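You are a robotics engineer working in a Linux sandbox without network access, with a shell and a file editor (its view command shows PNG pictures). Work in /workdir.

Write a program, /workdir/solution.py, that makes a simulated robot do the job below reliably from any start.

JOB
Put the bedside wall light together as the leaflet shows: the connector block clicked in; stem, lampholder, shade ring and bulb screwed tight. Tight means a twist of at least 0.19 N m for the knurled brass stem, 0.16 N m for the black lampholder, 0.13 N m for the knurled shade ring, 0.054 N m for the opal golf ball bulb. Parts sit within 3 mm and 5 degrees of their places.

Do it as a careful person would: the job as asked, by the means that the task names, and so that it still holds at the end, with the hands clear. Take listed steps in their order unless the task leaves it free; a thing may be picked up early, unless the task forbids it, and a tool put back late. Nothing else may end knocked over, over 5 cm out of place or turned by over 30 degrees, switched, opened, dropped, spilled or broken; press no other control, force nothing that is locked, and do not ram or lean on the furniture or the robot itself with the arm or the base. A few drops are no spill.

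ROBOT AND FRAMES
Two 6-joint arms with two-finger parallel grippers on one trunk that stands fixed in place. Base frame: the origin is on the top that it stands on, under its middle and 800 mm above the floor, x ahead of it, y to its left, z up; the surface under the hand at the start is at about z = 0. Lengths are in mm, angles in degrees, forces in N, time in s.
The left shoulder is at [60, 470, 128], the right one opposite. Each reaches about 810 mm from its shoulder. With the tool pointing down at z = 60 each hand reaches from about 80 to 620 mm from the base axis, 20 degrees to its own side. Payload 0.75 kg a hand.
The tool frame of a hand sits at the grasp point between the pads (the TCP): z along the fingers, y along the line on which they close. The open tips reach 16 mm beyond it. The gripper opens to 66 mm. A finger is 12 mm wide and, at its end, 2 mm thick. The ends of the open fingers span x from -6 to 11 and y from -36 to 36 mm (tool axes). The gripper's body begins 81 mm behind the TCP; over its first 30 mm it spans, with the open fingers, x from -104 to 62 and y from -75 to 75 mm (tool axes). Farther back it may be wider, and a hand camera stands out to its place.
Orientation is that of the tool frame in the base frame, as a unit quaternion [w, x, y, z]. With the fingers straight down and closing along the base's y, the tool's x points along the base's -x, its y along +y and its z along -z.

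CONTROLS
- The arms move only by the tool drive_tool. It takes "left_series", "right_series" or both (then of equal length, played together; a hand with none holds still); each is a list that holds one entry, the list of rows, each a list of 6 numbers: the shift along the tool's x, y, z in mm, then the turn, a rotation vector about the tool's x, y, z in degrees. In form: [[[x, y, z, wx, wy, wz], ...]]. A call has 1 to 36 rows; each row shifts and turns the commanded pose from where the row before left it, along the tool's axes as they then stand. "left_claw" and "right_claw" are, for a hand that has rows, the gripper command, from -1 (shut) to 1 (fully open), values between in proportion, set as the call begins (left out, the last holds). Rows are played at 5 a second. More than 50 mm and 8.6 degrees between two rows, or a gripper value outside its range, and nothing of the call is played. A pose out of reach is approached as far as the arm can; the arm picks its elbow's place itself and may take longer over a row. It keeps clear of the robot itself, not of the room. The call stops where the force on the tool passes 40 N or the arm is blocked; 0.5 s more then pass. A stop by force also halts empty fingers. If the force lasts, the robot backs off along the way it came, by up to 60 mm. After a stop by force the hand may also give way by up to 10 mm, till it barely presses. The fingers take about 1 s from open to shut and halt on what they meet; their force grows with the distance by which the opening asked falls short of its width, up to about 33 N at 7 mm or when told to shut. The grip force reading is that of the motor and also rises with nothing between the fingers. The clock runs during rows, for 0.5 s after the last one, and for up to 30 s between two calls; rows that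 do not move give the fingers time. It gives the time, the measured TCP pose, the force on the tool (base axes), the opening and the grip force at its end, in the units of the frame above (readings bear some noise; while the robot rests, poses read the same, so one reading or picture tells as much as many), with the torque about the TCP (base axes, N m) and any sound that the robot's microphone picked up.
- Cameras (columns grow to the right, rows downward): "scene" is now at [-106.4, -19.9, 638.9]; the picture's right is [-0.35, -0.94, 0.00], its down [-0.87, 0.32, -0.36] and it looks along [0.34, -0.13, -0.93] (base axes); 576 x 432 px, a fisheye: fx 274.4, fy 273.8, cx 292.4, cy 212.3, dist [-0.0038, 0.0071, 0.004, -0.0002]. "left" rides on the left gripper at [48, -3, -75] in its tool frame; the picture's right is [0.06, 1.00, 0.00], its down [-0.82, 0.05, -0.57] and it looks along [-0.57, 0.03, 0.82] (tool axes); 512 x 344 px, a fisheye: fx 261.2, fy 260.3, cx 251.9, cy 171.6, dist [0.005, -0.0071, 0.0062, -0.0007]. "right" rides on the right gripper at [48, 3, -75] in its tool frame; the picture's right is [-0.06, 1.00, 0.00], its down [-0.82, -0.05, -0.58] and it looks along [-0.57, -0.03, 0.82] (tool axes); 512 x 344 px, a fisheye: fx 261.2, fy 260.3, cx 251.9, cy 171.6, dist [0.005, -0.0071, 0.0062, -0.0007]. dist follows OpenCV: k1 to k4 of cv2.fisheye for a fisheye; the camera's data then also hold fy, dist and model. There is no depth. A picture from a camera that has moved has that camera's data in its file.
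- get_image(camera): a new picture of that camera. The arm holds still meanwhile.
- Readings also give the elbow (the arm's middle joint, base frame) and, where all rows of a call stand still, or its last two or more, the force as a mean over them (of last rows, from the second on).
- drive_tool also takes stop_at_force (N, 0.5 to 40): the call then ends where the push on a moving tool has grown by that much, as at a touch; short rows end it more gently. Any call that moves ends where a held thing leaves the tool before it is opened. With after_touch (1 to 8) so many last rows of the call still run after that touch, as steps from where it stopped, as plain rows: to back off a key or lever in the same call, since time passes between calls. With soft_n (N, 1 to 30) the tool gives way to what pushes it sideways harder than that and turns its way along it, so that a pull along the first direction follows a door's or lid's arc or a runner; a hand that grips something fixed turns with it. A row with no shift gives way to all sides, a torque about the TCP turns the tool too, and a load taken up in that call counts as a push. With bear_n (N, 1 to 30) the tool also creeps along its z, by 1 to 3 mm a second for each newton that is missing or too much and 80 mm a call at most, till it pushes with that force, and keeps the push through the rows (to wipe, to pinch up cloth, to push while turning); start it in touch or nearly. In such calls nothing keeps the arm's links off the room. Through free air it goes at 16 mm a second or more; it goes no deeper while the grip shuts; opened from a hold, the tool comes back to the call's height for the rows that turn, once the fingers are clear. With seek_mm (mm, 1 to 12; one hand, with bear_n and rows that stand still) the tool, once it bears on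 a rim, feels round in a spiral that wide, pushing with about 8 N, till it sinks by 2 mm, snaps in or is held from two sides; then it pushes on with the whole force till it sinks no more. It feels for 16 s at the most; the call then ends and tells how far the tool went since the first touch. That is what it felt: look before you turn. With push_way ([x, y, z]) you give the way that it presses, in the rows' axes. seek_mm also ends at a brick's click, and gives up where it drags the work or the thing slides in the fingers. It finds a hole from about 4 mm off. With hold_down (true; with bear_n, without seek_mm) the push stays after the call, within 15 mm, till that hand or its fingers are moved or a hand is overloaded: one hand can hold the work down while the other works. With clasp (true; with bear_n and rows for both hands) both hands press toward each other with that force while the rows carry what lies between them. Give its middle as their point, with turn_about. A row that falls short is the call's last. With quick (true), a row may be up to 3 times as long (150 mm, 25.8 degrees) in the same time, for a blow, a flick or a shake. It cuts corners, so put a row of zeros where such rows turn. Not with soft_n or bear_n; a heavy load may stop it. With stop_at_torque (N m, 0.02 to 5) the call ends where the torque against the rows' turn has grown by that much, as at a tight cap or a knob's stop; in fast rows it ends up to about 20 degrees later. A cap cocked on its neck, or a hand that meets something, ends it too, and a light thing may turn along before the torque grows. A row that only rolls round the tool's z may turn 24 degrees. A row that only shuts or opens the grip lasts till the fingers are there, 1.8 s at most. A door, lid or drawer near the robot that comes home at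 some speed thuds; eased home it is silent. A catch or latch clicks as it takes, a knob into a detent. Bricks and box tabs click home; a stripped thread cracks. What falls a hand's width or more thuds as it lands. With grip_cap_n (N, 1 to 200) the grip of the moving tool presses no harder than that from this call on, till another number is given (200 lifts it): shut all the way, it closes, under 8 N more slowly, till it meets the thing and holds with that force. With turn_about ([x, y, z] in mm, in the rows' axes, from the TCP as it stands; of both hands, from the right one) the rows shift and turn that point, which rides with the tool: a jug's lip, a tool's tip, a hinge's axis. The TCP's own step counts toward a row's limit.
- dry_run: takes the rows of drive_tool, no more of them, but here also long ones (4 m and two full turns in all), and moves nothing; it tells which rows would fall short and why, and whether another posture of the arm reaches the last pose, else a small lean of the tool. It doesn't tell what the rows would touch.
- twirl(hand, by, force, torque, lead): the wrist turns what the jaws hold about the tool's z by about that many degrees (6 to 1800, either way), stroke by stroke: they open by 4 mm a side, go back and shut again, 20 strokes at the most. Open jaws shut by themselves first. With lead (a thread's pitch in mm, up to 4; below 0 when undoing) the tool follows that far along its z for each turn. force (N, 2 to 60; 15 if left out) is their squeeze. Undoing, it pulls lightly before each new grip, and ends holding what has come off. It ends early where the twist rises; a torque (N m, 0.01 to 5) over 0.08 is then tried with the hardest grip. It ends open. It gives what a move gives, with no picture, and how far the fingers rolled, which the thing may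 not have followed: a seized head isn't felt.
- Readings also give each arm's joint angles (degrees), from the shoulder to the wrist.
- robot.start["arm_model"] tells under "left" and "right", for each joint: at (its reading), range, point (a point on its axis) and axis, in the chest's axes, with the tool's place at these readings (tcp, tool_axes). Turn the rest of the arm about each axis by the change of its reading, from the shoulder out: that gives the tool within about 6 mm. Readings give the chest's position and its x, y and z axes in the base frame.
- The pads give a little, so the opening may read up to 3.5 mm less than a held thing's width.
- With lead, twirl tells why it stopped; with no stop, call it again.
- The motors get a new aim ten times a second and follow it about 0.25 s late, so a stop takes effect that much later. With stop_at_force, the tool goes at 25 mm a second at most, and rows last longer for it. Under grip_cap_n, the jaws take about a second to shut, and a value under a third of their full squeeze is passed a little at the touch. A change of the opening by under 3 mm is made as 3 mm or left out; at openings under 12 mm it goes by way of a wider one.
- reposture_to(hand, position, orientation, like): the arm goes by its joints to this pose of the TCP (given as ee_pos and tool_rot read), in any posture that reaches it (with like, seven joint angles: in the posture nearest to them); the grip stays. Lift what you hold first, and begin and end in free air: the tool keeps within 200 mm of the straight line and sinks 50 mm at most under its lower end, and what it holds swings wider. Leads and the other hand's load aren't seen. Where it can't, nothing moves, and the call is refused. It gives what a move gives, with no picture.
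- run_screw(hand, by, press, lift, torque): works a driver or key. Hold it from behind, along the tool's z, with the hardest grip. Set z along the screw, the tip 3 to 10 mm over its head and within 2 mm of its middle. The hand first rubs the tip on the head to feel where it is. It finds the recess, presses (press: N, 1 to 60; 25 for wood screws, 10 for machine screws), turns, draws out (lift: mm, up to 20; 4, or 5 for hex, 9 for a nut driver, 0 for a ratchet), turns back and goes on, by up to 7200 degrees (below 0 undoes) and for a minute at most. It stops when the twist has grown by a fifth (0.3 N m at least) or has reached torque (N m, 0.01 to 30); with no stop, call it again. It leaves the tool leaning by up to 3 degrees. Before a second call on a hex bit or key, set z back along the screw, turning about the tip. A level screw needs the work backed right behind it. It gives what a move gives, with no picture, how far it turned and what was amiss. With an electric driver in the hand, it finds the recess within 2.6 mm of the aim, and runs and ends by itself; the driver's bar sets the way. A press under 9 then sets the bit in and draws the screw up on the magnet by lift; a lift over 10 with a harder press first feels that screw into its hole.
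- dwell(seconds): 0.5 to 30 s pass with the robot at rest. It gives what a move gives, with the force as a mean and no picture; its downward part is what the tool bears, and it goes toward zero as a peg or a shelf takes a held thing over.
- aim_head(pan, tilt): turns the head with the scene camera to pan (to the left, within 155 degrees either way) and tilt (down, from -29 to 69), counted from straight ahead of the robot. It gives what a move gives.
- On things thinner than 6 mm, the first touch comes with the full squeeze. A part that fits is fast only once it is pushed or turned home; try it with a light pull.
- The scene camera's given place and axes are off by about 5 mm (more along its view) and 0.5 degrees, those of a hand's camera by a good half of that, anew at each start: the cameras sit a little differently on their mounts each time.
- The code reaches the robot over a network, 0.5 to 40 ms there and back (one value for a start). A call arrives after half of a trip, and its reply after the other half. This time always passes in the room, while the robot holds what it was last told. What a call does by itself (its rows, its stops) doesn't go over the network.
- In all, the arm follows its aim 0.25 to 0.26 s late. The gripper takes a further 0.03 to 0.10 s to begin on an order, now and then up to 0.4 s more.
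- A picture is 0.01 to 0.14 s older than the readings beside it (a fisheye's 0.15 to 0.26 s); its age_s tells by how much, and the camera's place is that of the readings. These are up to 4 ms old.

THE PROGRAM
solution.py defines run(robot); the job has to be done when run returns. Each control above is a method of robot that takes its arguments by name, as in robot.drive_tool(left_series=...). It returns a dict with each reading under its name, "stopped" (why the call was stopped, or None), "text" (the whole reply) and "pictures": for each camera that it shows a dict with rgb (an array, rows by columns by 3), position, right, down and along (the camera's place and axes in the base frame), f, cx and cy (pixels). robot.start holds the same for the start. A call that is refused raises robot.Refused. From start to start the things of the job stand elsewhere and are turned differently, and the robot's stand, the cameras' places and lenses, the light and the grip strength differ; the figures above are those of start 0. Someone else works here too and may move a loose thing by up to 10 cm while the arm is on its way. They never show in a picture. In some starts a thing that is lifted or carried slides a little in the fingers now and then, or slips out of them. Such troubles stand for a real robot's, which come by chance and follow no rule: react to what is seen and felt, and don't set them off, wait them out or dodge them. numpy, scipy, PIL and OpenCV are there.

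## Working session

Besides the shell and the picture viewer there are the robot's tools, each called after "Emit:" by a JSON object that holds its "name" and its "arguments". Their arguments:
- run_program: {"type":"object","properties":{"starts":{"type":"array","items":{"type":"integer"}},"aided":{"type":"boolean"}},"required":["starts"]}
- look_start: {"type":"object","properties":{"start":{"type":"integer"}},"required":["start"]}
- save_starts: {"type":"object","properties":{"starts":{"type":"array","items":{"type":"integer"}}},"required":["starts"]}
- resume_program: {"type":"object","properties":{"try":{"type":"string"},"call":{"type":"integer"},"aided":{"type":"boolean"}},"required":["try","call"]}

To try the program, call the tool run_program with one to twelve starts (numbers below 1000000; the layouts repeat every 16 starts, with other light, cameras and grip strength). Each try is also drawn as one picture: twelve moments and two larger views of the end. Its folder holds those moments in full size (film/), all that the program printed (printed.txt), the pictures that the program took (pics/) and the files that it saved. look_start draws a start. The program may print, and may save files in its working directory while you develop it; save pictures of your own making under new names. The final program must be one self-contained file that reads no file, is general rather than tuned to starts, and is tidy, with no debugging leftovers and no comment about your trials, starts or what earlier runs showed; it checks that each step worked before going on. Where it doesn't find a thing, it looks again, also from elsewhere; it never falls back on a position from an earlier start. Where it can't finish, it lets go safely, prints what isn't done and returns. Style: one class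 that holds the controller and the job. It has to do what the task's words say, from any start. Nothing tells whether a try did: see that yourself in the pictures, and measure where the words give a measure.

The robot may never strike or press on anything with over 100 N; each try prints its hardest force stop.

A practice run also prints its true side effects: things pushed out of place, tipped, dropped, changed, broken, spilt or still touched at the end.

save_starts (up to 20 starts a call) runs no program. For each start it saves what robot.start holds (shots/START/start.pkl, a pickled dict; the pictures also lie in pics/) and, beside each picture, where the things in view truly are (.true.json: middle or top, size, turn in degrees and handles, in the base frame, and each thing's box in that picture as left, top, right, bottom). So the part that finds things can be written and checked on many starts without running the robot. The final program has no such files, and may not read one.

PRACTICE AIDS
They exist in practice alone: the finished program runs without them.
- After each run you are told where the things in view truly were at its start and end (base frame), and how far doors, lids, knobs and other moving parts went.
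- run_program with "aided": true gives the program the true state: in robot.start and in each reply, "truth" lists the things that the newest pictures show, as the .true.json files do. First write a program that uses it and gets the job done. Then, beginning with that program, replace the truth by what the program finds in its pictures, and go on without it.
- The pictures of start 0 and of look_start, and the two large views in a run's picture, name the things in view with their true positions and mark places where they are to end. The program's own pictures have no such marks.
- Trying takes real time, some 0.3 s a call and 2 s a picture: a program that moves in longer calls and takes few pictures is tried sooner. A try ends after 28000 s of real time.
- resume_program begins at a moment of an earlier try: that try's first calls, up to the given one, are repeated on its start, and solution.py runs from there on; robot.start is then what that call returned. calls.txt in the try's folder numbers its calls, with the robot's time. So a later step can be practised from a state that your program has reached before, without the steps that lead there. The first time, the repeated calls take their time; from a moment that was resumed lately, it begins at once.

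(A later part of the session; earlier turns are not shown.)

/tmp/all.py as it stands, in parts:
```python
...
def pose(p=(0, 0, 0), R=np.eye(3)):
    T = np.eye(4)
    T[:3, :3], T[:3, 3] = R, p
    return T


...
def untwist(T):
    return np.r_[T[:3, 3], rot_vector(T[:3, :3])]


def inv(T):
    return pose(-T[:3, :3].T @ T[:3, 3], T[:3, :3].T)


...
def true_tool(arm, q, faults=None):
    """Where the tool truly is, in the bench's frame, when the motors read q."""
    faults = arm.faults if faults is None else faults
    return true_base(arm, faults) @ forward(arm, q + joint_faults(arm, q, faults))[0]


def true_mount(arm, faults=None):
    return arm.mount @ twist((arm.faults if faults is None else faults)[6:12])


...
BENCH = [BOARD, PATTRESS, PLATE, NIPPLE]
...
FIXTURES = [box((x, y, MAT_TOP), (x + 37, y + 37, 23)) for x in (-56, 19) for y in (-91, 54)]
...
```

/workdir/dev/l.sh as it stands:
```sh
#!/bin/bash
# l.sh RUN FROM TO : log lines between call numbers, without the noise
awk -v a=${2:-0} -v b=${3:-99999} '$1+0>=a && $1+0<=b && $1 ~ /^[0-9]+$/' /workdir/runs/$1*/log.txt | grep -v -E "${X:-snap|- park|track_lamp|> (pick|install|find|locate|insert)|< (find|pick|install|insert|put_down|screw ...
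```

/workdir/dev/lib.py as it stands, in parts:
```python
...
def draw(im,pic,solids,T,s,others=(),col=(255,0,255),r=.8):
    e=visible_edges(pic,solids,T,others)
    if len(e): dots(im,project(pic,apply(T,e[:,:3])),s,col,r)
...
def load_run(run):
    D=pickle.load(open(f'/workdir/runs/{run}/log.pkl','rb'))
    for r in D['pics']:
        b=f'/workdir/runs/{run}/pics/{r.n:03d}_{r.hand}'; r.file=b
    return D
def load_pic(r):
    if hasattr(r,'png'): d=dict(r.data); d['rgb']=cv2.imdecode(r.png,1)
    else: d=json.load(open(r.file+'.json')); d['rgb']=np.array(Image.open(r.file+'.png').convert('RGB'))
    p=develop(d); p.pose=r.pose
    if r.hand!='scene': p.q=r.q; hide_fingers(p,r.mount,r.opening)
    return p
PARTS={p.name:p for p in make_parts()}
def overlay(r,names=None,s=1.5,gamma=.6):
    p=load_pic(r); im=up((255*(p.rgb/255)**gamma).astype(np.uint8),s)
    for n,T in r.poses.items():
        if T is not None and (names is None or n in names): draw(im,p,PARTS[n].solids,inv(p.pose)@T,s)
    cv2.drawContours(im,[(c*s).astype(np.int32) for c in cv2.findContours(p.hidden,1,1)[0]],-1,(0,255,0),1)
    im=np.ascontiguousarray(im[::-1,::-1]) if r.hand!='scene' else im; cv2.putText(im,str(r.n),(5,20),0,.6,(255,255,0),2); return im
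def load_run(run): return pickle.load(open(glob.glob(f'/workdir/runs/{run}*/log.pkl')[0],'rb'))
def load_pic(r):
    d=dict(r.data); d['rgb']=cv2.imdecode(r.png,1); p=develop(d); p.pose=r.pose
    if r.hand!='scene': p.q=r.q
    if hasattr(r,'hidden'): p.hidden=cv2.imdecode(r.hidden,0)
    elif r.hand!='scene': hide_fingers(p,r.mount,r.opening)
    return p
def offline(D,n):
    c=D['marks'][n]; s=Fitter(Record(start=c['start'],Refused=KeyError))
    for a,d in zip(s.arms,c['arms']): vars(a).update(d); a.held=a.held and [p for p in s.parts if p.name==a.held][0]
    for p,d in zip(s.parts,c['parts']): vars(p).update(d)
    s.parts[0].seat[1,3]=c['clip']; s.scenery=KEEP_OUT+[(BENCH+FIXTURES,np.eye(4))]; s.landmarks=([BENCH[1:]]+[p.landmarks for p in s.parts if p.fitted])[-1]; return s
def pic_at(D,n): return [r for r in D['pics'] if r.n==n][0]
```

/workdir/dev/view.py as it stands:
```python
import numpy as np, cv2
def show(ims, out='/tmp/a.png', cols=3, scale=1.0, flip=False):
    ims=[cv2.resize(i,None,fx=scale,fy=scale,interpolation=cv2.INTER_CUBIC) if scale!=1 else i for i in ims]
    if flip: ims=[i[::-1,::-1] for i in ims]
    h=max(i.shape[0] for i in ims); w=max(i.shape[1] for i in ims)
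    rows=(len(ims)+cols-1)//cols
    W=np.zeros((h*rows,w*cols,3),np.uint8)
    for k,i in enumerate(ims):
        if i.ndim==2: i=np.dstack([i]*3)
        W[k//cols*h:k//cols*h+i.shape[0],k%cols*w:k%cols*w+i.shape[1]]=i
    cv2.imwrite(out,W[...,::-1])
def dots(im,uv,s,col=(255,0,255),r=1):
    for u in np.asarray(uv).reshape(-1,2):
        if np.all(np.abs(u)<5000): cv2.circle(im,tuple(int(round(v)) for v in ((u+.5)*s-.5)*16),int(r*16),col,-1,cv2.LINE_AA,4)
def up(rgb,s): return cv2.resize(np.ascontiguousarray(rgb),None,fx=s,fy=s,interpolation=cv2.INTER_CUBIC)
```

View /tmp/a.png

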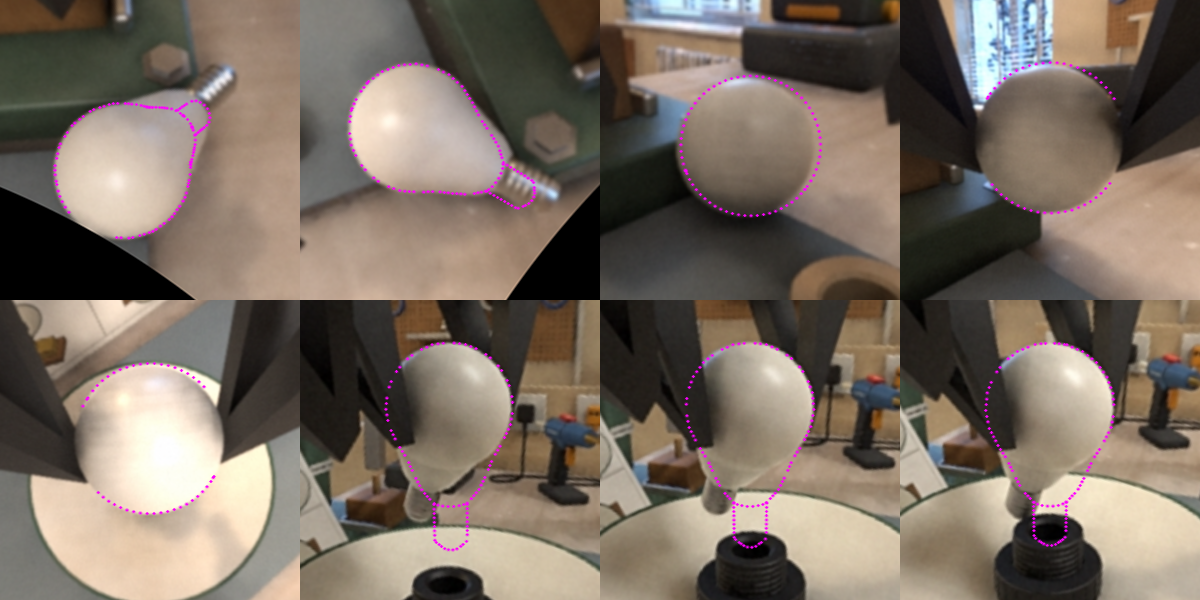

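```bash
cd /workdir; W=220 dev/l.sh 026_start7 33 148 | grep -v "fit connector" | head -70
```

```text
 33 76 < learn_arms 
 33 76 == MARK find connector block
 39 97 < locate True connector block: mine [-77.2 -45.3 19.7] t0.0 ERR [-0.2 -0.3 0.7] t0 y6 
 39 97 - choose_move move(right tilt 0 w 18 final True <[-77.2 -45.3 12.7] t0.0 h7> -> <[0.0 34.2 32.1] t0.0 h90>) 
 41 104 - confirm (<[-77.2 -45.0 12.7] t0.1 h6>,0.4) [r [-75.4 -45.5 77.6] t0 r67 o66.1 F[-1.9 -6.5 -0.5] tw0.02] connector block: mine [-77.3 -45.0 19.8] t0.1 ERR [-0.3 0.0 0.8] t0 y6 
 43 106 - confirm (<[-77.2 -45.1 12.7] t0.2 h6>,0.1) [r [-75.5 -43.7 47.2] t0 r67 o66.1 F[0.4 2.7 2.8] tw-0.01] connector block: mine [-77.2 -45.1 19.8] t0.2 ERR [-0.2 -0.1 0.8] t0 y6 
 47 113 - shut [r [-75.7 -45.6 31.6] t0 r67 o16.7 F[1.5 3.8 7.9] tw0.03] 
 49 115 - measure_held fit(0.77 of 48 x[-0.3 0.1 -0.0 0.0 -0.0 -0.0]) connector block: mine [-78.5 -47.1 46.7] t0.5 ERR [-0.5 -0.1 0.7] t0 y7 grip <[1.2 0.1 18.8] t179.8 h180> 
 51 122 - measure_held fit(0.78 of 50 x[-0.1 -0.1 0.0 -0.0 0.2 0.0]) connector block: mine [-0.1 35.6 59.8] t0.4 ERR [-0.1 0.6 1.8] t1 y90 grip <[1.1 0.0 18.9] t179.7 h180> 
 51 122 - carry [r [-0.1 36.6 71.6] t1 r-22 foot [-0.2 35.6 52.7] t0.4 o16.7 F[1.4 3.4 2.4] tw-0.02] 
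 52 123 - hover [r [0.4 35.3 58.3] t0 r-22 foot [0.5 34.2 39.4] t0.1 o16.7 F[0.3 1.9 3.5] tw-0.03] 
 53 125 - lower <[0.4 34.2 34.5] t0.2 h90> [r [0.4 35.2 53.4] t0 r-22 foot [0.4 34.2 34.5] t0.2 o16.7 F[3.1 6.2 11.0] tw0.03] 
 54 127 - lower <[0.4 34.6 34.5] t0.4 h90> [r [0.3 35.5 53.4] t1 r-22 foot [0.4 34.6 34.5] t0.4 o16.7 F[3.3 7.1 14.9] tw-0.00] 
 56 128 - measure_held fit(0.77 of 50 x[0.2 0.2 0.0 -0.0 0.2 0.1]) connector block: mine [-1.1 34.0 47.4] t0.4 ERR [-0.1 -0.0 1.4] t0 y90 grip <[1.3 0.3 18.9] t179.5 h-180> 
 57 130 - hover [r [-0.1 35.2 56.8] t1 r-22 foot [-0.3 34.0 37.9] t0.0 o16.7 F[5.8 13.4 -0.5] tw0.02] 
 58 131 - lower <[1.0 34.8 34.9] t0.4 h90> [r [1.1 35.9 53.8] t1 r-22 foot [1.0 34.8 34.9] t0.4 o16.7 F[1.2 2.6 6.0] tw-0.03] 
 59 133 - lower <[1.3 34.9 34.7] t0.4 h90> [r [1.4 36.0 53.6] t1 r-22 foot [1.3 34.9 34.7] t0.4 o16.7 F[0.3 1.4 11.3] tw0.00] 
 61 135 - measure_held fit(0.75 of 52 x[0.2 -0.0 0.0 -0.0 0.7 0.0]) connector block: mine [0.1 32.5 46.8] t1.0 ERR [0.1 0.5 1.8] t0 y90 grip <[1.6 0.3 18.9] t178.8 h-180> 
 62 136 - hover [r [2.1 35.6 58.3] t1 r-22 foot [1.9 34.3 39.4] t0.1 o16.7 F[4.7 15.2 0.1] tw0.01] 
 63 138 - lower <[1.5 35.2 37.1] t0.4 h90> [r [1.7 36.4 56.1] t2 r-22 foot [1.5 35.2 37.1] t0.4 o16.7 F[1.8 2.3 10.5] tw-0.04] 
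 65 140 - measure_held fit(0.78 of 52 x[-0.3 -0.2 0.0 0.0 -0.2 -0.0]) connector block: mine [-1.7 36.0 49.2] t0.3 ERR [0.3 0.0 1.2] t1 y90 grip <[1.3 0.1 18.9] t179.0 h-180> 
 68 143 - hover [r [-0.9 36.0 58.8] t1 r-22 foot [-0.9 35.1 39.8] t0.1 o16.7 F[0.6 0.9 3.3] tw0.06] 
 69 145 - lower <[0.5 34.8 34.7] t0.4 h90> [r [0.6 35.7 53.7] t1 r-22 foot [0.5 34.8 34.7] t0.4 o16.7 F[1.9 6.2 11.7] tw0.02] 
 70 147 - lower <[0.5 34.7 34.5] t0.5 h90> [r [0.4 35.5 53.5] t2 r-22 foot [0.5 34.7 34.5] t0.5 o16.7 F[2.5 -1.0 12.1] tw-0.03] 
 72 148 - measure_held fit(0.79 of 53 x[0.0 0.0 0.0 -0.0 -0.2 0.0]) connector block: mine [-0.4 33.0 44.3] t0.2 ERR [-0.4 0.0 1.3] t1 y90 grip <[1.2 0.1 19.0] t179.2 h-180> 
 74 151 - hover [r [-0.0 34.0 57.8] t1 r-23 foot [-0.1 33.1 38.8] t0.0 o16.7 F[3.3 6.3 1.2] tw-0.00] 
 75 153 - lower <[-0.2 33.7 34.7] t0.2 h90> [r [-0.3 34.7 53.7] t1 r-23 foot [-0.2 33.7 34.7] t0.2 o16.7 F[-0.1 0.6 5.3] tw-0.05] 
 76 155 - lower <[0.5 34.4 34.3] t0.4 h90> [r [0.5 35.3 53.3] t1 r-22 foot [0.5 34.4 34.3] t0.4 o16.7 F[1.4 4.3 13.5] tw0.03] 
 78 156 - measure_held fit(0.79 of 53 x[0.1 -0.2 0.0 -0.0 -0.3 -0.0]) connector block: mine [-0.7 35.9 49.3] t0.5 ERR [-0.7 0.9 1.3] t1 y90 grip <[1.3 -0.0 19.0] t179.4 h-180> 
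 80 159 - hover [r [-0.2 36.8 56.8] t0 r-22 foot [-0.1 35.6 37.7] t0.2 o16.7 F[5.7 15.0 -0.2] tw-0.01] 
 81 161 - lower <[0.7 35.7 34.5] t0.4 h90> [r [0.5 36.7 53.6] t1 r-22 foot [0.7 35.7 34.5] t0.4 o16.7 F[2.4 7.1 10.7] tw0.06] 
 82 163 - lower <[0.8 35.9 34.4] t0.5 h90> [r [0.6 36.9 53.4] t1 r-23 foot [0.8 35.9 34.4] t0.5 o16.7 F[1.5 7.7 14.5] tw-0.01] 
 84 164 - measure_held fit(0.73 of 53 x[0.0 0.0 0.0 -0.0 0.2 -0.0]) connector block: mine [-1.5 32.8 47.0] t0.4 ERR [-0.5 -0.2 1.0] t0 y91 grip <[1.4 -0.0 19.0] t179.2 h-180> 
 87 167 - hover [r [-1.5 34.1 57.8] t1 r-22 foot [-1.4 32.9 38.7] t0.1 o16.7 F[-4.8 -13.1 -1.2] tw0.02] 
 88 169 - lower <[-0.7 32.9 34.6] t0.1 h90> [r [-0.8 34.0 53.7] t1 r-22 foot [-0.7 32.9 34.6] t0.1 o16.7 F[0.9 0.9 7.0] tw-0.01] 
 89 171 - lower <[-0.6 33.4 34.4] t0.3 h90> [r [-0.7 34.4 53.5] t1 r-22 foot [-0.6 33.4 34.4] t0.3 o16.7 F[1.5 1.7 12.5] tw-0.04] 
 91 173 - measure_held fit(0.72 of 52 x[0.3 0.2 0.1 -0.0 -0.1 0.1]) connector block: mine [2.4 33.6 47.4] t0.1 ERR [0.4 0.6 1.4] t1 y90 grip <[1.6 0.2 19.1] t179.3 h-180> 
 93 175 - hover [r [2.4 35.7 57.2] t1 r-22 foot [2.3 34.3 38.1] t0.2 o16.7 F[-4.4 -11.0 -0.4] tw-0.05] 
 94 176 - lower <[2.6 36.3 37.1] t0.4 h90> [r [2.7 37.6 56.3] t1 r-23 foot [2.6 36.3 37.1] t0.4 o16.7 F[2.0 5.9 15.1] tw0.06] 
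 96 178 - measure_held fit(0.80 of 51 x[-0.2 -0.2 0.0 0.0 -0.1 -0.1]) connector block: mine [-0.4 38.1 48.0] t0.4 ERR [-0.4 0.1 1.0] t1 y90 grip <[1.4 -0.1 19.1] t179.3 h-180> 
 98 180 - hover [r [-0.3 37.7 58.8] t1 r-22 foot [-0.1 36.6 39.7] t0.2 o16.7 F[1.5 3.2 2.7] tw0.04] 
 99 182 - lower <[-0.0 36.7 37.4] t0.4 h90> [r [-0.1 37.8 56.5] t1 r-22 foot [-0.0 36.7 37.4] t0.4 o16.7 F[-3.7 -8.0 6.5] tw-0.02] 
 101 183 - measure_held fit(0.78 of 52 x[0.1 0.1 0.0 -0.0 0.2 0.0]) connector block: mine [-2.4 31.4 46.1] t0.9 ERR [-0.4 0.4 1.1] t0 y90 grip <[1.5 0.0 19.2] t179.1 h-180> 
 106 189 - hover [r [-3.0 36.4 59.5] t1 r-22 foot [-2.8 35.3 40.3] t0.5 o16.7 F[2.0 3.3 2.4] tw0.01] 
 107 191 - lower <[-3.3 32.9 33.5] t0.2 h90> [r [-3.3 34.1 52.7] t1 r-22 foot [-3.3 32.9 33.5] t0.2 o16.7 F[-1.3 -0.6 6.5] tw-0.02] 
 108 192 - lower <[-3.3 32.9 33.6] t0.2 h90> [r [-3.3 34.2 52.7] t1 r-22 foot [-3.3 32.9 33.6] t0.2 o16.7 F[1.3 0.0 10.0] tw-0.01] 
 109 194 push [r [-3.1 34.0 52.8] t1 r-22 foot [-3.2 32.8 33.6] t0.4 o16.7 F[1.1 6.5 19.2] tw0.00]
 110 196 push [r [-3.1 33.8 52.8] t1 r-22 foot [-3.1 32.6 33.6] t0.4 o16.7 F[1.0 5.7 21.4] tw-0.01]
 111 197 push [r [-2.9 33.7 52.4] t1 r-22 foot [-3.0 32.7 33.2] t0.7 o16.7 F[1.6 10.2 26.3] tw0.00]
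 112 197 !! stopped in row 5 (right hand): the force on the tool passed its limit at 40 N (the readings are from after the stop); the commanded pose is now the measured one | None
 112 198 push [r [-3.3 33.8 52.1] t2 r-22 foot [-3.4 32.8 32.9] t0.9 o16.7 F[1.4 1.6 1.3] tw0.01]
 112 198 - press False [r [-3.3 33.8 52.1] t2 r-22 foot [-3.4 32.8 32.9] t0.9 o16.7 F[1.4 1.6 1.3] tw0.01] 
 116 205 == MARK inspect connector block
 116 205 > inspect connector block
 120 213 < inspect True connector block: mine [-3.4 33.7 39.8] t0.7 ERR [0.6 -0.3 0.8] t0 y90 
 120 213 - choose_move move(left tilt 0 w 18 final True <[-3.5 33.7 32.8] t0.7 h-90> -> <[0.0 34.2 32.1] t0.0 h-90>) 
 125 225 - confirm (<[-3.8 33.5 32.8] t0.6 h-90>,0.3) [l [-3.7 29.0 100.4] t1 r22 o66.1 F[-4.2 11.5 -2.2] tw0.01] connector block: mine [-3.7 33.5 39.9] t0.6 ERR [0.3 -0.5 0.9] t0 y90 
 127 226 - confirm (<[-3.9 33.5 32.9] t0.6 h-90>,0.1) [l [-3.8 31.1 68.5] t0 r22 o66.1 F[1.4 -1.8 3.1] tw0.03] connector block: mine [-3.8 33.5 39.9] t0.6 ERR [0.2 -0.5 0.9] t0 y90 
 133 235 - shut [l [-3.1 30.6 54.6] t1 r22 o16.7 F[0.0 -0.4 0.5] tw-0.02] 
 135 237 - measure_held fit(0.85 of 52 x[-0.5 -0.2 -0.0 0.0 0.0 -0.1]) connector block: mine [-3.6 33.8 67.7] t0.6 ERR [0.4 -0.2 -0.3] t0 y91 grip <[2.4 -0.2 21.7] t179.8 h-180> 
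 137 239 - measure_held fit(0.85 of 52 x[-0.1 -0.2 -0.0 0.0 -0.1 -0.1]) connector block: mine [1.2 33.9 59.6] t0.2 ERR [-0.8 -0.1 0.6] t1 y90 grip <[2.3 -0.3 21.7] t179.9 h-180> 
 137 239 - carry [l [1.5 31.6 74.2] t0 r22 foot [1.2 33.8 52.5] t0.2 o16.7 F[1.1 -2.4 3.4] tw0.02] 
 139 241 - hover [l [-0.0 32.1 59.7] t0 r22 foot [-0.4 34.4 38.1] t0.1 o16.7 F[-3.7 11.7 -1.8] tw-0.01] 
 140 243 - lower <[-0.4 34.1 33.8] t0.2 h-90> [l [0.0 31.7 55.4] t0 r22 foot [-0.4 34.1 33.8] t0.2 o16.7 F[1.0 -0.7 4.5] tw0.01] 
 141 245 - lower <[-0.3 33.6 33.5] t0.1 h-90> [l [0.1 31.3 55.2] t0 r22 foot [-0.3 33.6 33.5] t0.1 o16.7 F[0.3 -1.2 10.9] tw0.00] 
 142 246 push [l [-0.1 32.0 55.0] t0 r22 foot [-0.5 34.4 33.3] t0.4 o16.7 F[-3.4 5.2 14.1] tw-0.02]
 143 248 push [l [-0.1 31.8 54.1] t0 r22 foot [-0.6 34.2 32.5] t0.4 o16.7 F[0.6 -3.4 21.5] tw-0.05]
 143 248 - press True [l [-0.1 31.8 54.1] t0 r22 foot [-0.6 34.2 32.5] t0.4 o16.7 F[0.6 -3.4 21.5] tw-0.05] 
 147 255 == MARK inspect connector block
 147 255 > inspect connector block
```

```bash
cd /workdir; W=200 dev/l.sh 026_start6 236 254; echo; W=200 dev/l.sh 026_start6 286 316; for a in "1 416 432" "5 390 406" "6 444 460"; do set -- $a; echo; W=200 dev/l.sh 026_start$1 $2 $3 | grep -v "fit lamp"; done
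```

```text
 239 490 - shut [r [1.5 -0.0 94.8] t0 r-165 o24.0 F[-2.4 -7.4 1.0] tw0.02] 
 239 490 - regrip [r [1.5 -0.0 94.8] t0 r-165 o24.0 F[-2.4 -7.4 1.0] tw0.02] stem: mine [0.0 0.0 85.8] t0.0 ERR [0.0 0.0 1.8] t0 y-120 
 241 490 !! stopped in row 32 (right hand): the torque grew by the amount asked; the commanded pose is now the measured one | None
 241 502 - stroke True [r [-0.5 0.2 94.0] t0 r42 o24.0 F[1.2 4.9 4.6] tw-0.10] 
 245 506 fit stem <[0.0 0.0 57.4] t0.0 h0> -> <[-0.2 0.4 57.5] t1.4 h-0> 0.53 of 101
 250 513 - shut [r [0.2 0.4 92.6] t0 r-165 o29.0 F[1.6 3.0 1.3] tw-0.00] 
 250 513 XX regrip it is no longer on its thread [r [0.2 0.4 92.6] t0 r-165 o29.0 F[1.6 3.0 1.3] tw-0.00]
 250 513 > recover move(right tilt 0 w 24 final True <[-106.2 -24.6 12.5] t0.0 h75> -> <[0.0 0.0 56.0] t0.0 h60>)
 254 521 < recover 
 254 521 == MARK inspect stem
 254 521 > inspect stem

 291 605 < locate True cup: mine [106.6 104.1 20.4] t0.0 ERR [1.4 0.2 0.4] t0 y90 
 291 605 - choose_move move(left tilt 0 w 44 final True <[106.6 104.1 12.4] t0.0 h-45> -> <[0.0 0.0 96.0] t0.0 h-75>) 
 295 611 - confirm (<[106.1 103.4 12.6] t0.4 h-45>,0.9) [l [107.3 101.8 77.9] t0 r-8 o65.9 F[-6.3 8.4 -1.6] tw0.01] cup: mine [106.1 103.4 20.6] t0.4 ERR [0.9 -0.4 0.6] t0 y90 
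 300 615 - confirm (<[106.4 103.2 12.9] t0.6 h-45>,0.5) [l [107.2 102.7 48.5] t0 r-8 o65.9 F[-1.8 0.7 -4.9] tw0.01] cup: mine [106.4 103.3 20.9] t0.6 ERR [1.2 -0.6 0.9] t0 y90 
 302 619 XX pick the fingers met something
 302 619 > recover move(left tilt 0 w 44 final True <[106.6 104.1 12.4] t0.0 h-45> -> <[0.0 0.0 96.0] t0.0 h-75>)
 306 625 < recover 
 306 625 == MARK find cup
 312 641 < locate True cup: mine [106.3 103.3 20.6] t0.0 ERR [1.1 -0.5 0.6] t0 y90 
 312 641 - choose_move move(left tilt 0 w 44 final True <[106.3 103.3 12.6] t0.0 h-45> -> <[0.0 0.0 96.0] t0.0 h-75>) 
 314 648 - confirm (<[106.2 103.4 12.7] t0.3 h-45>,0.2) [l [108.6 101.3 78.3] t0 r-8 o65.9 F[-7.0 7.4 -0.5] tw0.01] cup: mine [106.2 103.4 20.7] t0.3 ERR [1.0 -0.5 0.7] t0 y90 

 416 819 < locate True shade: mine [20.9 -200.2 24.4] t0.0 ERR [-24.1 -5.2 -0.6] t0 y-90 
 416 819 - choose_move move(right tilt 58 w 3 final True <[20.9 -200.2 12.3] t0.0 h150> -> <[0.0 0.0 120.0] t0.0 h-165>) 
 426 839 XX confirm it has been moved [r [-75.6 -140.5 64.4] t58 r50 o66.0 F[0.6 2.2 2.8] tw-0.01]
 426 839 > recover move(right tilt 58 w 3 final True <[20.9 -200.2 12.3] t0.0 h150> -> <[0.0 0.0 120.0] t0.0 h-165>)
 430 845 < recover 
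 430 845 == MARK find shade
 420 896 - confirm (<[-94.0 -88.3 11.9] t0.0 h-165>,2.0) [l [-93.9 -92.1 79.5] t0 r95 o65.9 F[0.9 -1.9 3.0] tw0.04] shade ring: mine [-94.0 -88.3 18.3] t0.0 ERR [-0.0 0.7 -0.7] t0 y-179 
 422 898 - confirm (<[-94.2 -88.6 11.9] t0.2 h-165>,0.3) [l [-94.4 -88.6 48.0] t0 r95 o65.9 F[0.3 -1.4 2.1] tw-0.00] shade ring: mine [-94.1 -88.6 18.3] t0.2 ERR [-0.1 0.4 -0.7] t0 y-179 
 425 904 - shut [l [-94.2 -88.2 36.8] t0 r95 o40.7 F[-1.1 0.0 6.3] tw-0.04] 
 427 905 - measure_held fit(0.78 of 118 x[-0.2 -0.3 -0.0 -0.0 -0.2 -0.0]) shade ring: mine [-94.4 -88.9 47.1] t0.5 ERR [-0.4 0.1 0.1] t0 y-179 grip <[-0.2 -0.2 24.9] t179.7 h-180> 
 431 922 - measure_held fit(0.59 of 118 x[0.2 0.7 -0.0 0.0 -0.3 0.0]) shade ring: mine [0.6 1.7 169.5] t0.4 ERR [-0.4 0.7 0.5] t1 y96 grip <[-0.0 0.4 24.9] t179.5 h-180> 
 431 922 - carry [l [0.9 1.9 187.9] t0 r-165 foot [0.6 1.7 163.0] t0.4 o40.7 F[4.6 -7.5 1.6] tw-0.01] 

 390 805 < locate True shade: mine [43.5 -194.7 24.4] t0.0 ERR [-1.5 1.3 -0.6] t0 y-90 
 390 805 - choose_move move(right tilt 58 w 3 final True <[43.5 -194.7 12.3] t0.0 h150> -> <[0.0 0.0 120.0] t0.0 h-135>) 
 400 833 XX confirm it has been moved [r [-52.5 -135.8 61.8] t58 r32 o66.1 F[0.7 -0.7 1.8] tw0.00]
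 400 833 > recover move(right tilt 58 w 3 final True <[43.5 -194.7 12.3] t0.0 h150> -> <[0.0 0.0 120.0] t0.0 h-135>)
 404 839 < recover 
 404 839 == MARK find shade

 450 931 < locate True shade: mine [35.0 -198.3 24.6] t0.0 ERR [-10.0 -2.3 -0.4] t0 y-90 
 450 931 - choose_move move(right tilt 58 w 3 final True <[35.0 -198.3 12.5] t0.0 h135> -> <[0.0 0.0 120.0] t0.0 h-45>) 
 454 940 XX confirm it has been moved [r [-46.5 -122.0 66.4] t58 r-130 o65.8 F[0.0 1.4 2.3] tw0.04]
 454 940 > recover move(right tilt 58 w 3 final True <[35.0 -198.3 12.5] t0.0 h135> -> <[0.0 0.0 120.0] t0.0 h-45>)
 454 940 < recover 
 454 940 == MARK find shade
 460 956 < locate True shade: mine [44.7 -196.9 24.4] t0.0 ERR [-0.3 -0.9 -0.6] t0 y-90 
 460 956 - choose_move move(right tilt 58 w 3 final True <[44.7 -196.9 12.3] t0.0 h135> -> <[0.0 0.0 120.0] t0.0 h-30>) 
```

```bash
cd /workdir; cat > /tmp/t.py <<'E'
exec(open('dev/lib.py').read())
b=PARTS['shade']; ims=[]
for s,lo,hi in ((1,408,426),(6,444,454),(5,384,400)):
    D=load_run('026_start%d'%s)
    ps=[r for r in D['pics'] if lo<=r.n<=hi and r.hand!='scene']; print([r.n for r in ps])
    T=ps[-1].poses['shade']
    for r in ps[:2]+ps[-1:]:
        r.poses['shade']=T; ims.append(overlay(r,['shade'],.85,.9))
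show(ims,cols=3)
E
python3 /tmp/t.py; grep -E "^ (25[0-4]|30[0-3]) " runs/026_start6/calls.txt | cut -c1-150; python3 - <<'E'
import pickle,types
D=pickle.load(open('/workdir/runs/026_start6/log.pkl','rb'))
for i in list(range(244,253))+[298,299,300,301,302]:
    n,k,r=D['calls'][i]; h='right' if i<290 else 'left'
    print(i+1,n,k.get(h+'_claw'),k.get('grip_cap_n'),len(k.get(h+'_series',[[]])[0]),r['time'],r[h+'_opening'],r[h+'_grasp_force'],r[h+'_ee_pos'],r[h+'_wrist_force'])
E
```

```text
[408, 410, 414, 416, 419, 422, 424, 426]
[448, 450, 452, 454]
[384, 388, 390, 393, 395, 398, 400]Traceback (most recent call last):
  File "<stdin>", line 5, in <module>
KeyError: 'time'
```

View /tmp/a.png

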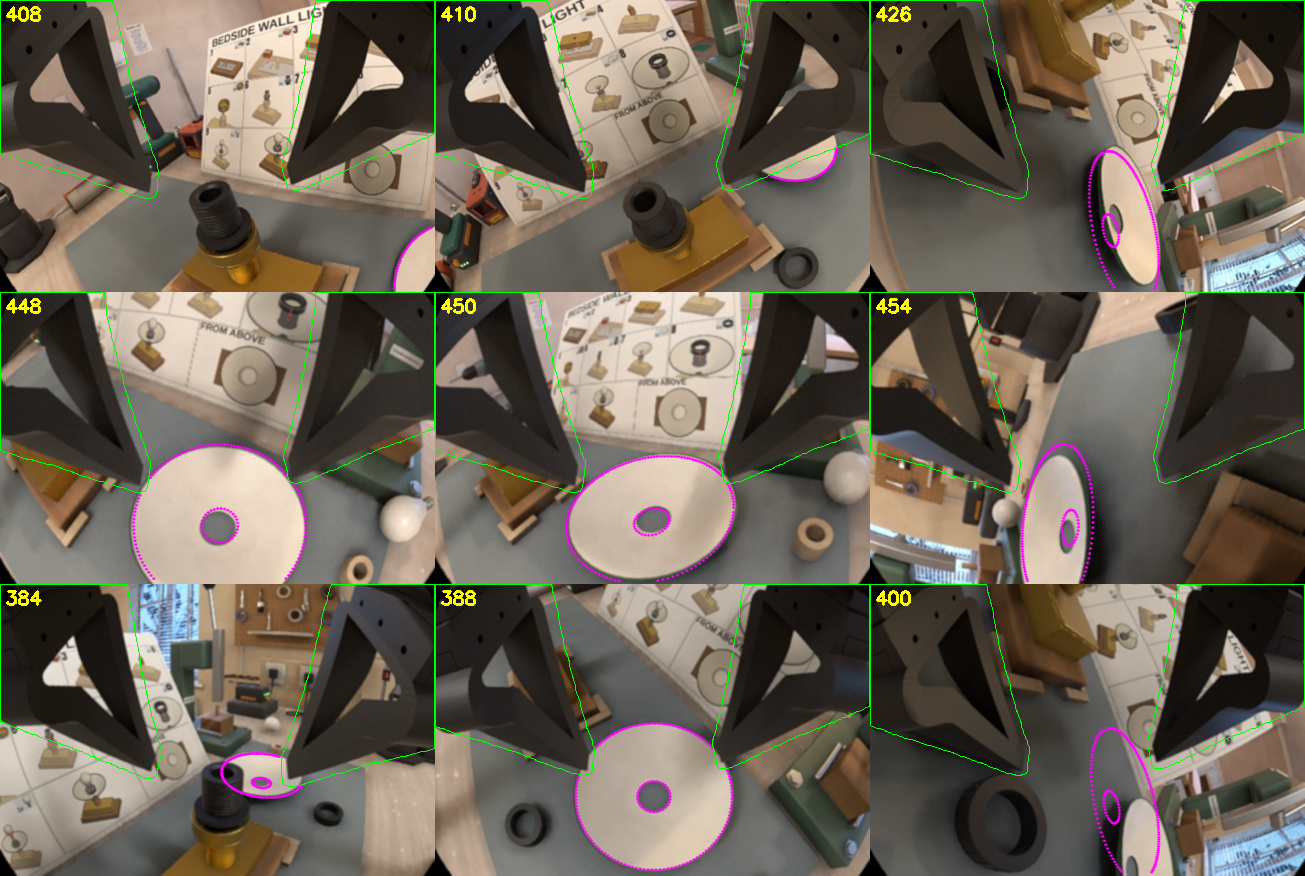

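```bash
cd /workdir; grep -E "snap" runs/026_start1/log.txt | awk '$1>=385 && $1<=445' | sed -E 's/ +/ /g' | cut -c1-120; echo; grep -E "snap" runs/026_start6/log.txt | awk '$1>=430 && $1<=475'| sed -E 's/ +/ /g' | cut -c1-120; python3 - <<'E'
import pickle,types
D=pickle.load(open('/workdir/runs/026_start6/log.pkl','rb'))
for i in list(range(244,253))+[298,299,300,301,302]:
    n,k,r=D['calls'][i]; h='right' if i<290 else 'left'
    if 'time' in r: print(i+1,n,k.get(h+'_claw'),k.get('grip_cap_n'),len(k.get(h+'_series',[[]])[0]),r['time'],r[h+'_opening'],r[h+'_grasp_force'],r[h+'_ee_pos'],r[h+'_wrist_force'])
E
```

```text
 387 759 . snap right [ 42.7 25.0 220.5] SIGHT sd [2.7 2.2] [-1.1 -3.7] True
 395 776 . snap right [ 43.0 25.0 221.5] SIGHT sd [2.7 2.2] [-1.2 -3.2] True
 408 804 . snap right [-79.6 -86.4 225.4] sd [3.1 2.7] [-1.2 -3.2] False
 410 807 . snap right [-82.8 0.1 257.4] sd [3.1 2.7] [-1.2 -3.2] False
 414 817 . snap right [ -4.9 -221.7 212.0] sd [3.1 2.7] [-1.2 -3.2] False
 416 819 . snap right [ -96.6 -276.9 159.9] sd [3.1 2.7] [-1.2 -3.2] False
 419 826 . snap left [-41.7 131.4 180.5] SIGHT sd [3.6 1.9] [-1.7 4.5] True
 422 833 . snap right [ -68.1 -109.0 179.8] sd [3.1 2.7] [-1.2 -3.2] False
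 424 836 . snap right [ -33.2 -132.2 178.2] SIGHT sd [2.9 1.9] [-0.4 -2.8] True
 426 839 . snap right [-157.7 -149.6 101.7] sd [2.9 1.9] [-0.4 -2.8] True
 434 853 . snap right [ -5.0 -222.1 212.5] SIGHT sd [2.9 1.9] [-0.4 -2.7] True
 436 859 . snap right [ 73.4 -147.3 213.1] sd [2.9 1.9] [-0.4 -2.7] True
 438 866 . snap right [-138.8 -192.5 102.3] SIGHT sd [2.9 1.9] [-0.1 -2.4] True
 440 868 . snap right [-119.3 -199.0 93.0] sd [2.9 1.9] [-0.1 -2.4] True

 430 884 . snap left [ 7.8 -47.5 223.0] SIGHT sd [3.4 1.7] [1.4 0.1] False
 441 908 . snap left [-100.6 30.0 239.1] SIGHT sd [3.4 1.6] [1.5 3.8] True
 443 914 . snap left [ 47.7 99.9 232.5] SIGHT sd [3.3 1.6] [1.4 3.6] True
 448 928 . snap right [ -1.6 -218.3 204.2] sd [3.5 2.3] [0.5 9.4] False
 450 931 . snap right [ -59.1 -290.2 158.8] SIGHT sd [3.2 1.9] [1.1 8.1] False
 452 934 . snap right [ -35.0 -126.5 174.9] SIGHT sd [3.2 1.6] [1.1 8.7] True
 454 940 . snap right [-55.5 -49.0 103.4] sd [3.2 1.6] [1.1 8.7] True
 458 950 . snap right [ 0.7 -220.9 205.0] SIGHT sd [3.2 1.5] [1.2 8.4] True
 460 956 . snap right [ 70.3 -152.9 208.1] sd [3.2 1.5] [1.2 8.4] True
 463 969 . snap right [-44.5 -47.4 100.9] sd [3.2 1.5] [1.2 8.4] True
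 466 972 . snap right [-31.5 -61.6 90.7] sd [3.2 1.5] [1.2 8.4] True
 474 996 . snap left [-29.1 105.1 320.4] sd [3.3 1.6] [1.4 3.6] True
246 drive_tool None None 2 507.6 36.0 0.0 [263.0, -13.7, 92.7] [2.1, 5.7, 1.8]
247 drive_tool None None 2 508.6 36.0 0.0 [263.0, -14.0, 93.9] [-4.0, -6.3, -1.9]
248 drive_tool None None 2 509.5 36.0 0.1 [263.2, -14.0, 94.0] [1.1, -0.1, 1.7]
249 drive_tool None None 2 510.5 36.0 0.0 [262.2, -13.8, 93.0] [0.4, 2.9, 1.6]
250 drive_tool -1.0 14 8 513.2 29.0 0.0 [262.9, -14.0, 92.6] [1.6, 3.0, 1.3]
251 drive_tool None None 2 514.3 24.0 12.7 [263.3, -14.4, 91.9] [1.4, 3.1, 3.3]
252 drive_tool 0.36363636363636354 200 4 516.5 45.0 0.1 [263.3, -14.5, 91.8] [0.8, 4.7, 1.4]
253 drive_tool None None 9 518.8 45.0 0.1 [263.7, -17.2, 139.2] [0.7, 1.9, -4.3]
299 drive_tool None None 2 615.3 65.9 0.0 [365.7, 89.4, 47.4] [-1.8, 0.7, -4.9]
301 drive_tool 0.8181818181818181 200 4 616.9 60.0 0.0 [366.1, 89.2, 48.0] [2.0, -3.1, -3.4]
302 drive_tool None None 7 618.9 60.0 0.1 [366.7, 88.3, 36.4] [2.4, -2.1, 2.0]
303 drive_tool None None 2 619.9 60.0 0.1 [366.5, 88.5, 35.4] [-3.1, 4.1, 1.4]
```

```bash
cd /workdir; for s in 1 6 5; do echo == $s; grep -E "shade: mine" runs/026_start$s/log.txt | grep -v "measure_held" | sed -E 's/ +/ /g; s/.*shade: mine//' | cut -c1-70 | head -14; done; python3 - <<'E'
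import pickle,types
D=pickle.load(open('/workdir/runs/026_start6/log.pkl','rb'))
last=None
for r in D['pics']:
    t=r.truth['enamel dish shade']['centre']
    if t!=last: print(r.n,r.hand,t,'enamel dish shade' in r.fresh); last=t
    if r.n>465: break
E
```

```text
== 1
 [ 45.0 -195.9 24.1] t0.8 ERR [-0.0 -0.9 -0.9] t0 y-90 leads 1 
 [ 45.2 -196.0 24.0] t0.7 ERR [ 0.2 -1.0 -1.0] t0 y-90 leads 1 
 [ 44.9 -196.0 24.1] t0.8 ERR [-0.1 -1.0 -0.9] t0 y-90 leads 1 
 [ 44.5 -195.8 24.0] t0.8 ERR [-0.5 -0.8 -1.0] t0 y-90 leads 1 
 [ 44.7 -195.4 24.1] t0.6 ERR [-0.3 -1.4 -0.9] t0 y-90 leads 1 
 [ 44.4 -195.4 24.1] t0.5 ERR [-0.6 -1.4 -0.9] t0 y-90 leads 1 
 [ 44.4 -195.9 24.0] t0.6 ERR [-0.6 -0.9 -1.0] t0 y-90 leads 1 
 [ 20.9 -200.2 24.4] t0.0 ERR [-24.1 -5.2 -0.6] t0 y-90 
 [ 44.2 -195.9 24.0] t0.6 ERR [-0.8 -0.9 -1.0] t0 y-90 leads 1 
 [ 43.6 -195.7 24.4] t0.0 ERR [-1.4 -0.7 -0.6] t0 y-90 
 [ 44.6 -195.6 24.5] t1.0 ERR [-0.4 -0.6 -0.5] t0 y-90 
 [ 45.4 -195.5 24.7] t0.8 ERR [ 0.4 -0.5 -0.3] t0 y-90 
 [ 2.4 1.1 132.4] t0.8 ERR [1.4 1.1 0.4] t0 y-49 
== 6
 [ 45.8 -195.7 24.0] t0.8 ERR [ 0.8 -0.7 -1.0] t0 y-90 leads 1 
 [ 45.8 -195.7 24.0] t0.8 ERR [ 0.8 -0.7 -1.0] t0 y-90 leads 1 
 [ 45.8 -195.7 23.9] t0.8 ERR [ 0.8 -0.7 -1.1] t0 y-90 leads 1 
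 [ 45.6 -195.2 24.0] t0.7 ERR [ 0.6 -1.2 -1.0] t0 y-90 leads 1 
 [ 45.5 -195.7 23.9] t0.8 ERR [-2.9 -1.5 -1.1] t0 y-90 leads 1 
 [ 45.4 -195.7 23.9] t0.8 ERR [-3.0 -1.5 -1.1] t0 y-90 leads 1 
 [ 45.5 -195.7 23.9] t0.8 ERR [-2.9 -1.5 -1.1] t0 y-90 leads 1 
 [ 45.4 -196.1 23.9] t0.9 ERR [ 0.4 -0.1 -1.1] t0 y-90 leads 1 
 [ 35.0 -198.3 24.6] t0.0 ERR [-10.0 -2.3 -0.4] t0 y-90 
 [ 45.5 -196.2 23.9] t1.0 ERR [ 0.5 -0.2 -1.1] t0 y-90 leads 1 
 [ 44.7 -196.9 24.4] t0.0 ERR [-0.3 -0.9 -0.6] t0 y-90 
 [ 45.9 -198.7 24.6] t0.4 ERR [ 0.9 -2.7 -0.4] t0 y-90 
 [ 45.5 -198.8 24.8] t0.5 ERR [ 0.5 -2.8 -0.2] t0 y-90 
 [ 1.7 1.3 132.8] t0.5 ERR [1.7 0.3 0.8] t0 y104 
== 5
 [ 45.1 -195.4 23.9] t0.5 ERR [ 0.1 -0.4 -1.1] t0 y-90 leads 1 
 [ 45.2 -195.4 23.9] t0.5 ERR [ 0.2 -0.4 -1.1] t0 y-90 leads 1 
 [ 45.2 -195.9 23.9] t0.5 ERR [ 0.2 0.1 -1.1] t0 y-90 leads 1 
 [ 44.5 -195.6 23.8] t0.7 ERR [-0.5 0.4 -1.2] t0 y-90 leads 1 
 [ 44.9 -195.3 23.9] t0.7 ERR [-3.5 -0.1 -1.1] t0 y-90 leads 1 
 [ 45.0 -195.2 23.9] t0.7 ERR [-3.5 -0.1 -1.1] t0 y-90 leads 1 
 [ 44.7 -195.5 23.9] t0.8 ERR [-0.3 0.5 -1.1] t0 y-90 leads 1 
 [ 43.5 -194.7 24.4] t0.0 ERR [-1.5 1.3 -0.6] t0 y-90 
 [ 32.5 -260.5 23.9] t0.3 ERR [-0.5 -0.5 -1.1] t1 y-90 leads 1 
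 [ 33.7 -260.5 24.5] t0.0 ERR [ 0.7 -0.5 -0.5] t1 y-90 
 [ 34.4 -263.5 24.6] t1.0 ERR [ 1.4 -3.5 -0.4] t1 y-90 
 [ 34.0 -263.8 24.7] t1.2 ERR [ 1.0 -3.8 -0.3] t1 y-90 
 [ 0.5 -1.4 133.2] t0.5 ERR [-0.5 -0.4 1.2] t0 y-52 
7 scene [305.0, -205.0, 25.0] True
```

```bash
cd /workdir; cat > /tmp/t.py <<'E'
exec(open('dev/lib.py').read())
for s in (1,6,2,4,5,7,13):
    D=load_run('026_start%d'%s); m=sorted(D['marks'])[0]; F=offline(D,m); out={'left':[], 'right':[]}; last={'left':0,'right':0}
    for r in D['pics']:
        if r.hand=='scene' or r.n<m: continue
        a=F.arms[r.hand=='right']; C=true_tool(a,r.q)@true_mount(a); d=untwist(r.pose@inv(C))
        if abs(d[5]-last[r.hand])>.6: out[r.hand].append('%d:%.1f'%(r.n,d[5])); last[r.hand]=d[5]
    print(s,out)
E
python3 /tmp/t.py
```

```text
1 {'left': [], 'right': ['271:1.3', '313:0.6', '367:-1.8', '378:-5.2', '387:-6.2', '395:-7.1', '424:-0.7', '550:0.6', '599:0.0']}
6 {'left': ['371:0.7', '392:0.0', '401:-3.0', '430:-1.3', '441:-0.6'], 'right': ['216:-0.9', '223:-3.3', '234:-4.3', '245:-1.7', '270:-3.8', '450:-2.3', '452:-0.4']}
2 {'left': [], 'right': ['163:-2.3', '215:0.4', '337:-2.8', '390:-1.2', '392:-0.3', '507:0.6', '610:-0.1']}
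4 {'left': ['161:-1.1', '181:-0.2', '293:-1.2', '302:-2.1', '314:-0.6'], 'right': ['438:-0.9', '482:-0.2', '538:-0.9']}
5 {'left': ['240:0.7', '395:0.0'], 'right': []}
7 {'left': ['233:-2.7', '252:-3.7', '261:-1.2', '272:-4.2', '281:-3.3', '291:-0.8', '298:0.1'], 'right': ['357:0.6', '380:-2.6', '427:-0.5']}
13 {'left': [], 'right': []}
```

```bash
cd /workdir; cat > /tmp/t.py <<'E'
exec(open('dev/lib.py').read())
ims=[]
for s,ns in ((1,(367,378,395)),(6,(223,270,401)),(7,(233,272,380))):
    D=load_run('026_start%d'%s)
    for n in ns:
        r=pic_at(D,n); p=load_pic(r); S=.85; im=up((255*(p.rgb/255)**.7).astype(np.uint8),S); view=inv(p.pose)
        oth=[(PARTS[k].solids,view@T) for k,T in r.poses.items() if T is not None]+[(FIXTURES,view)]
        draw(im,p,BENCH[1:],view,S,oth); im=np.ascontiguousarray(im[::-1,::-1]); cv2.putText(im,str(n),(5,20),0,.6,(255,255,0),2); ims.append(im)
show(ims,cols=3)
E
python3 /tmp/t.py
```

```text
(no output)
```

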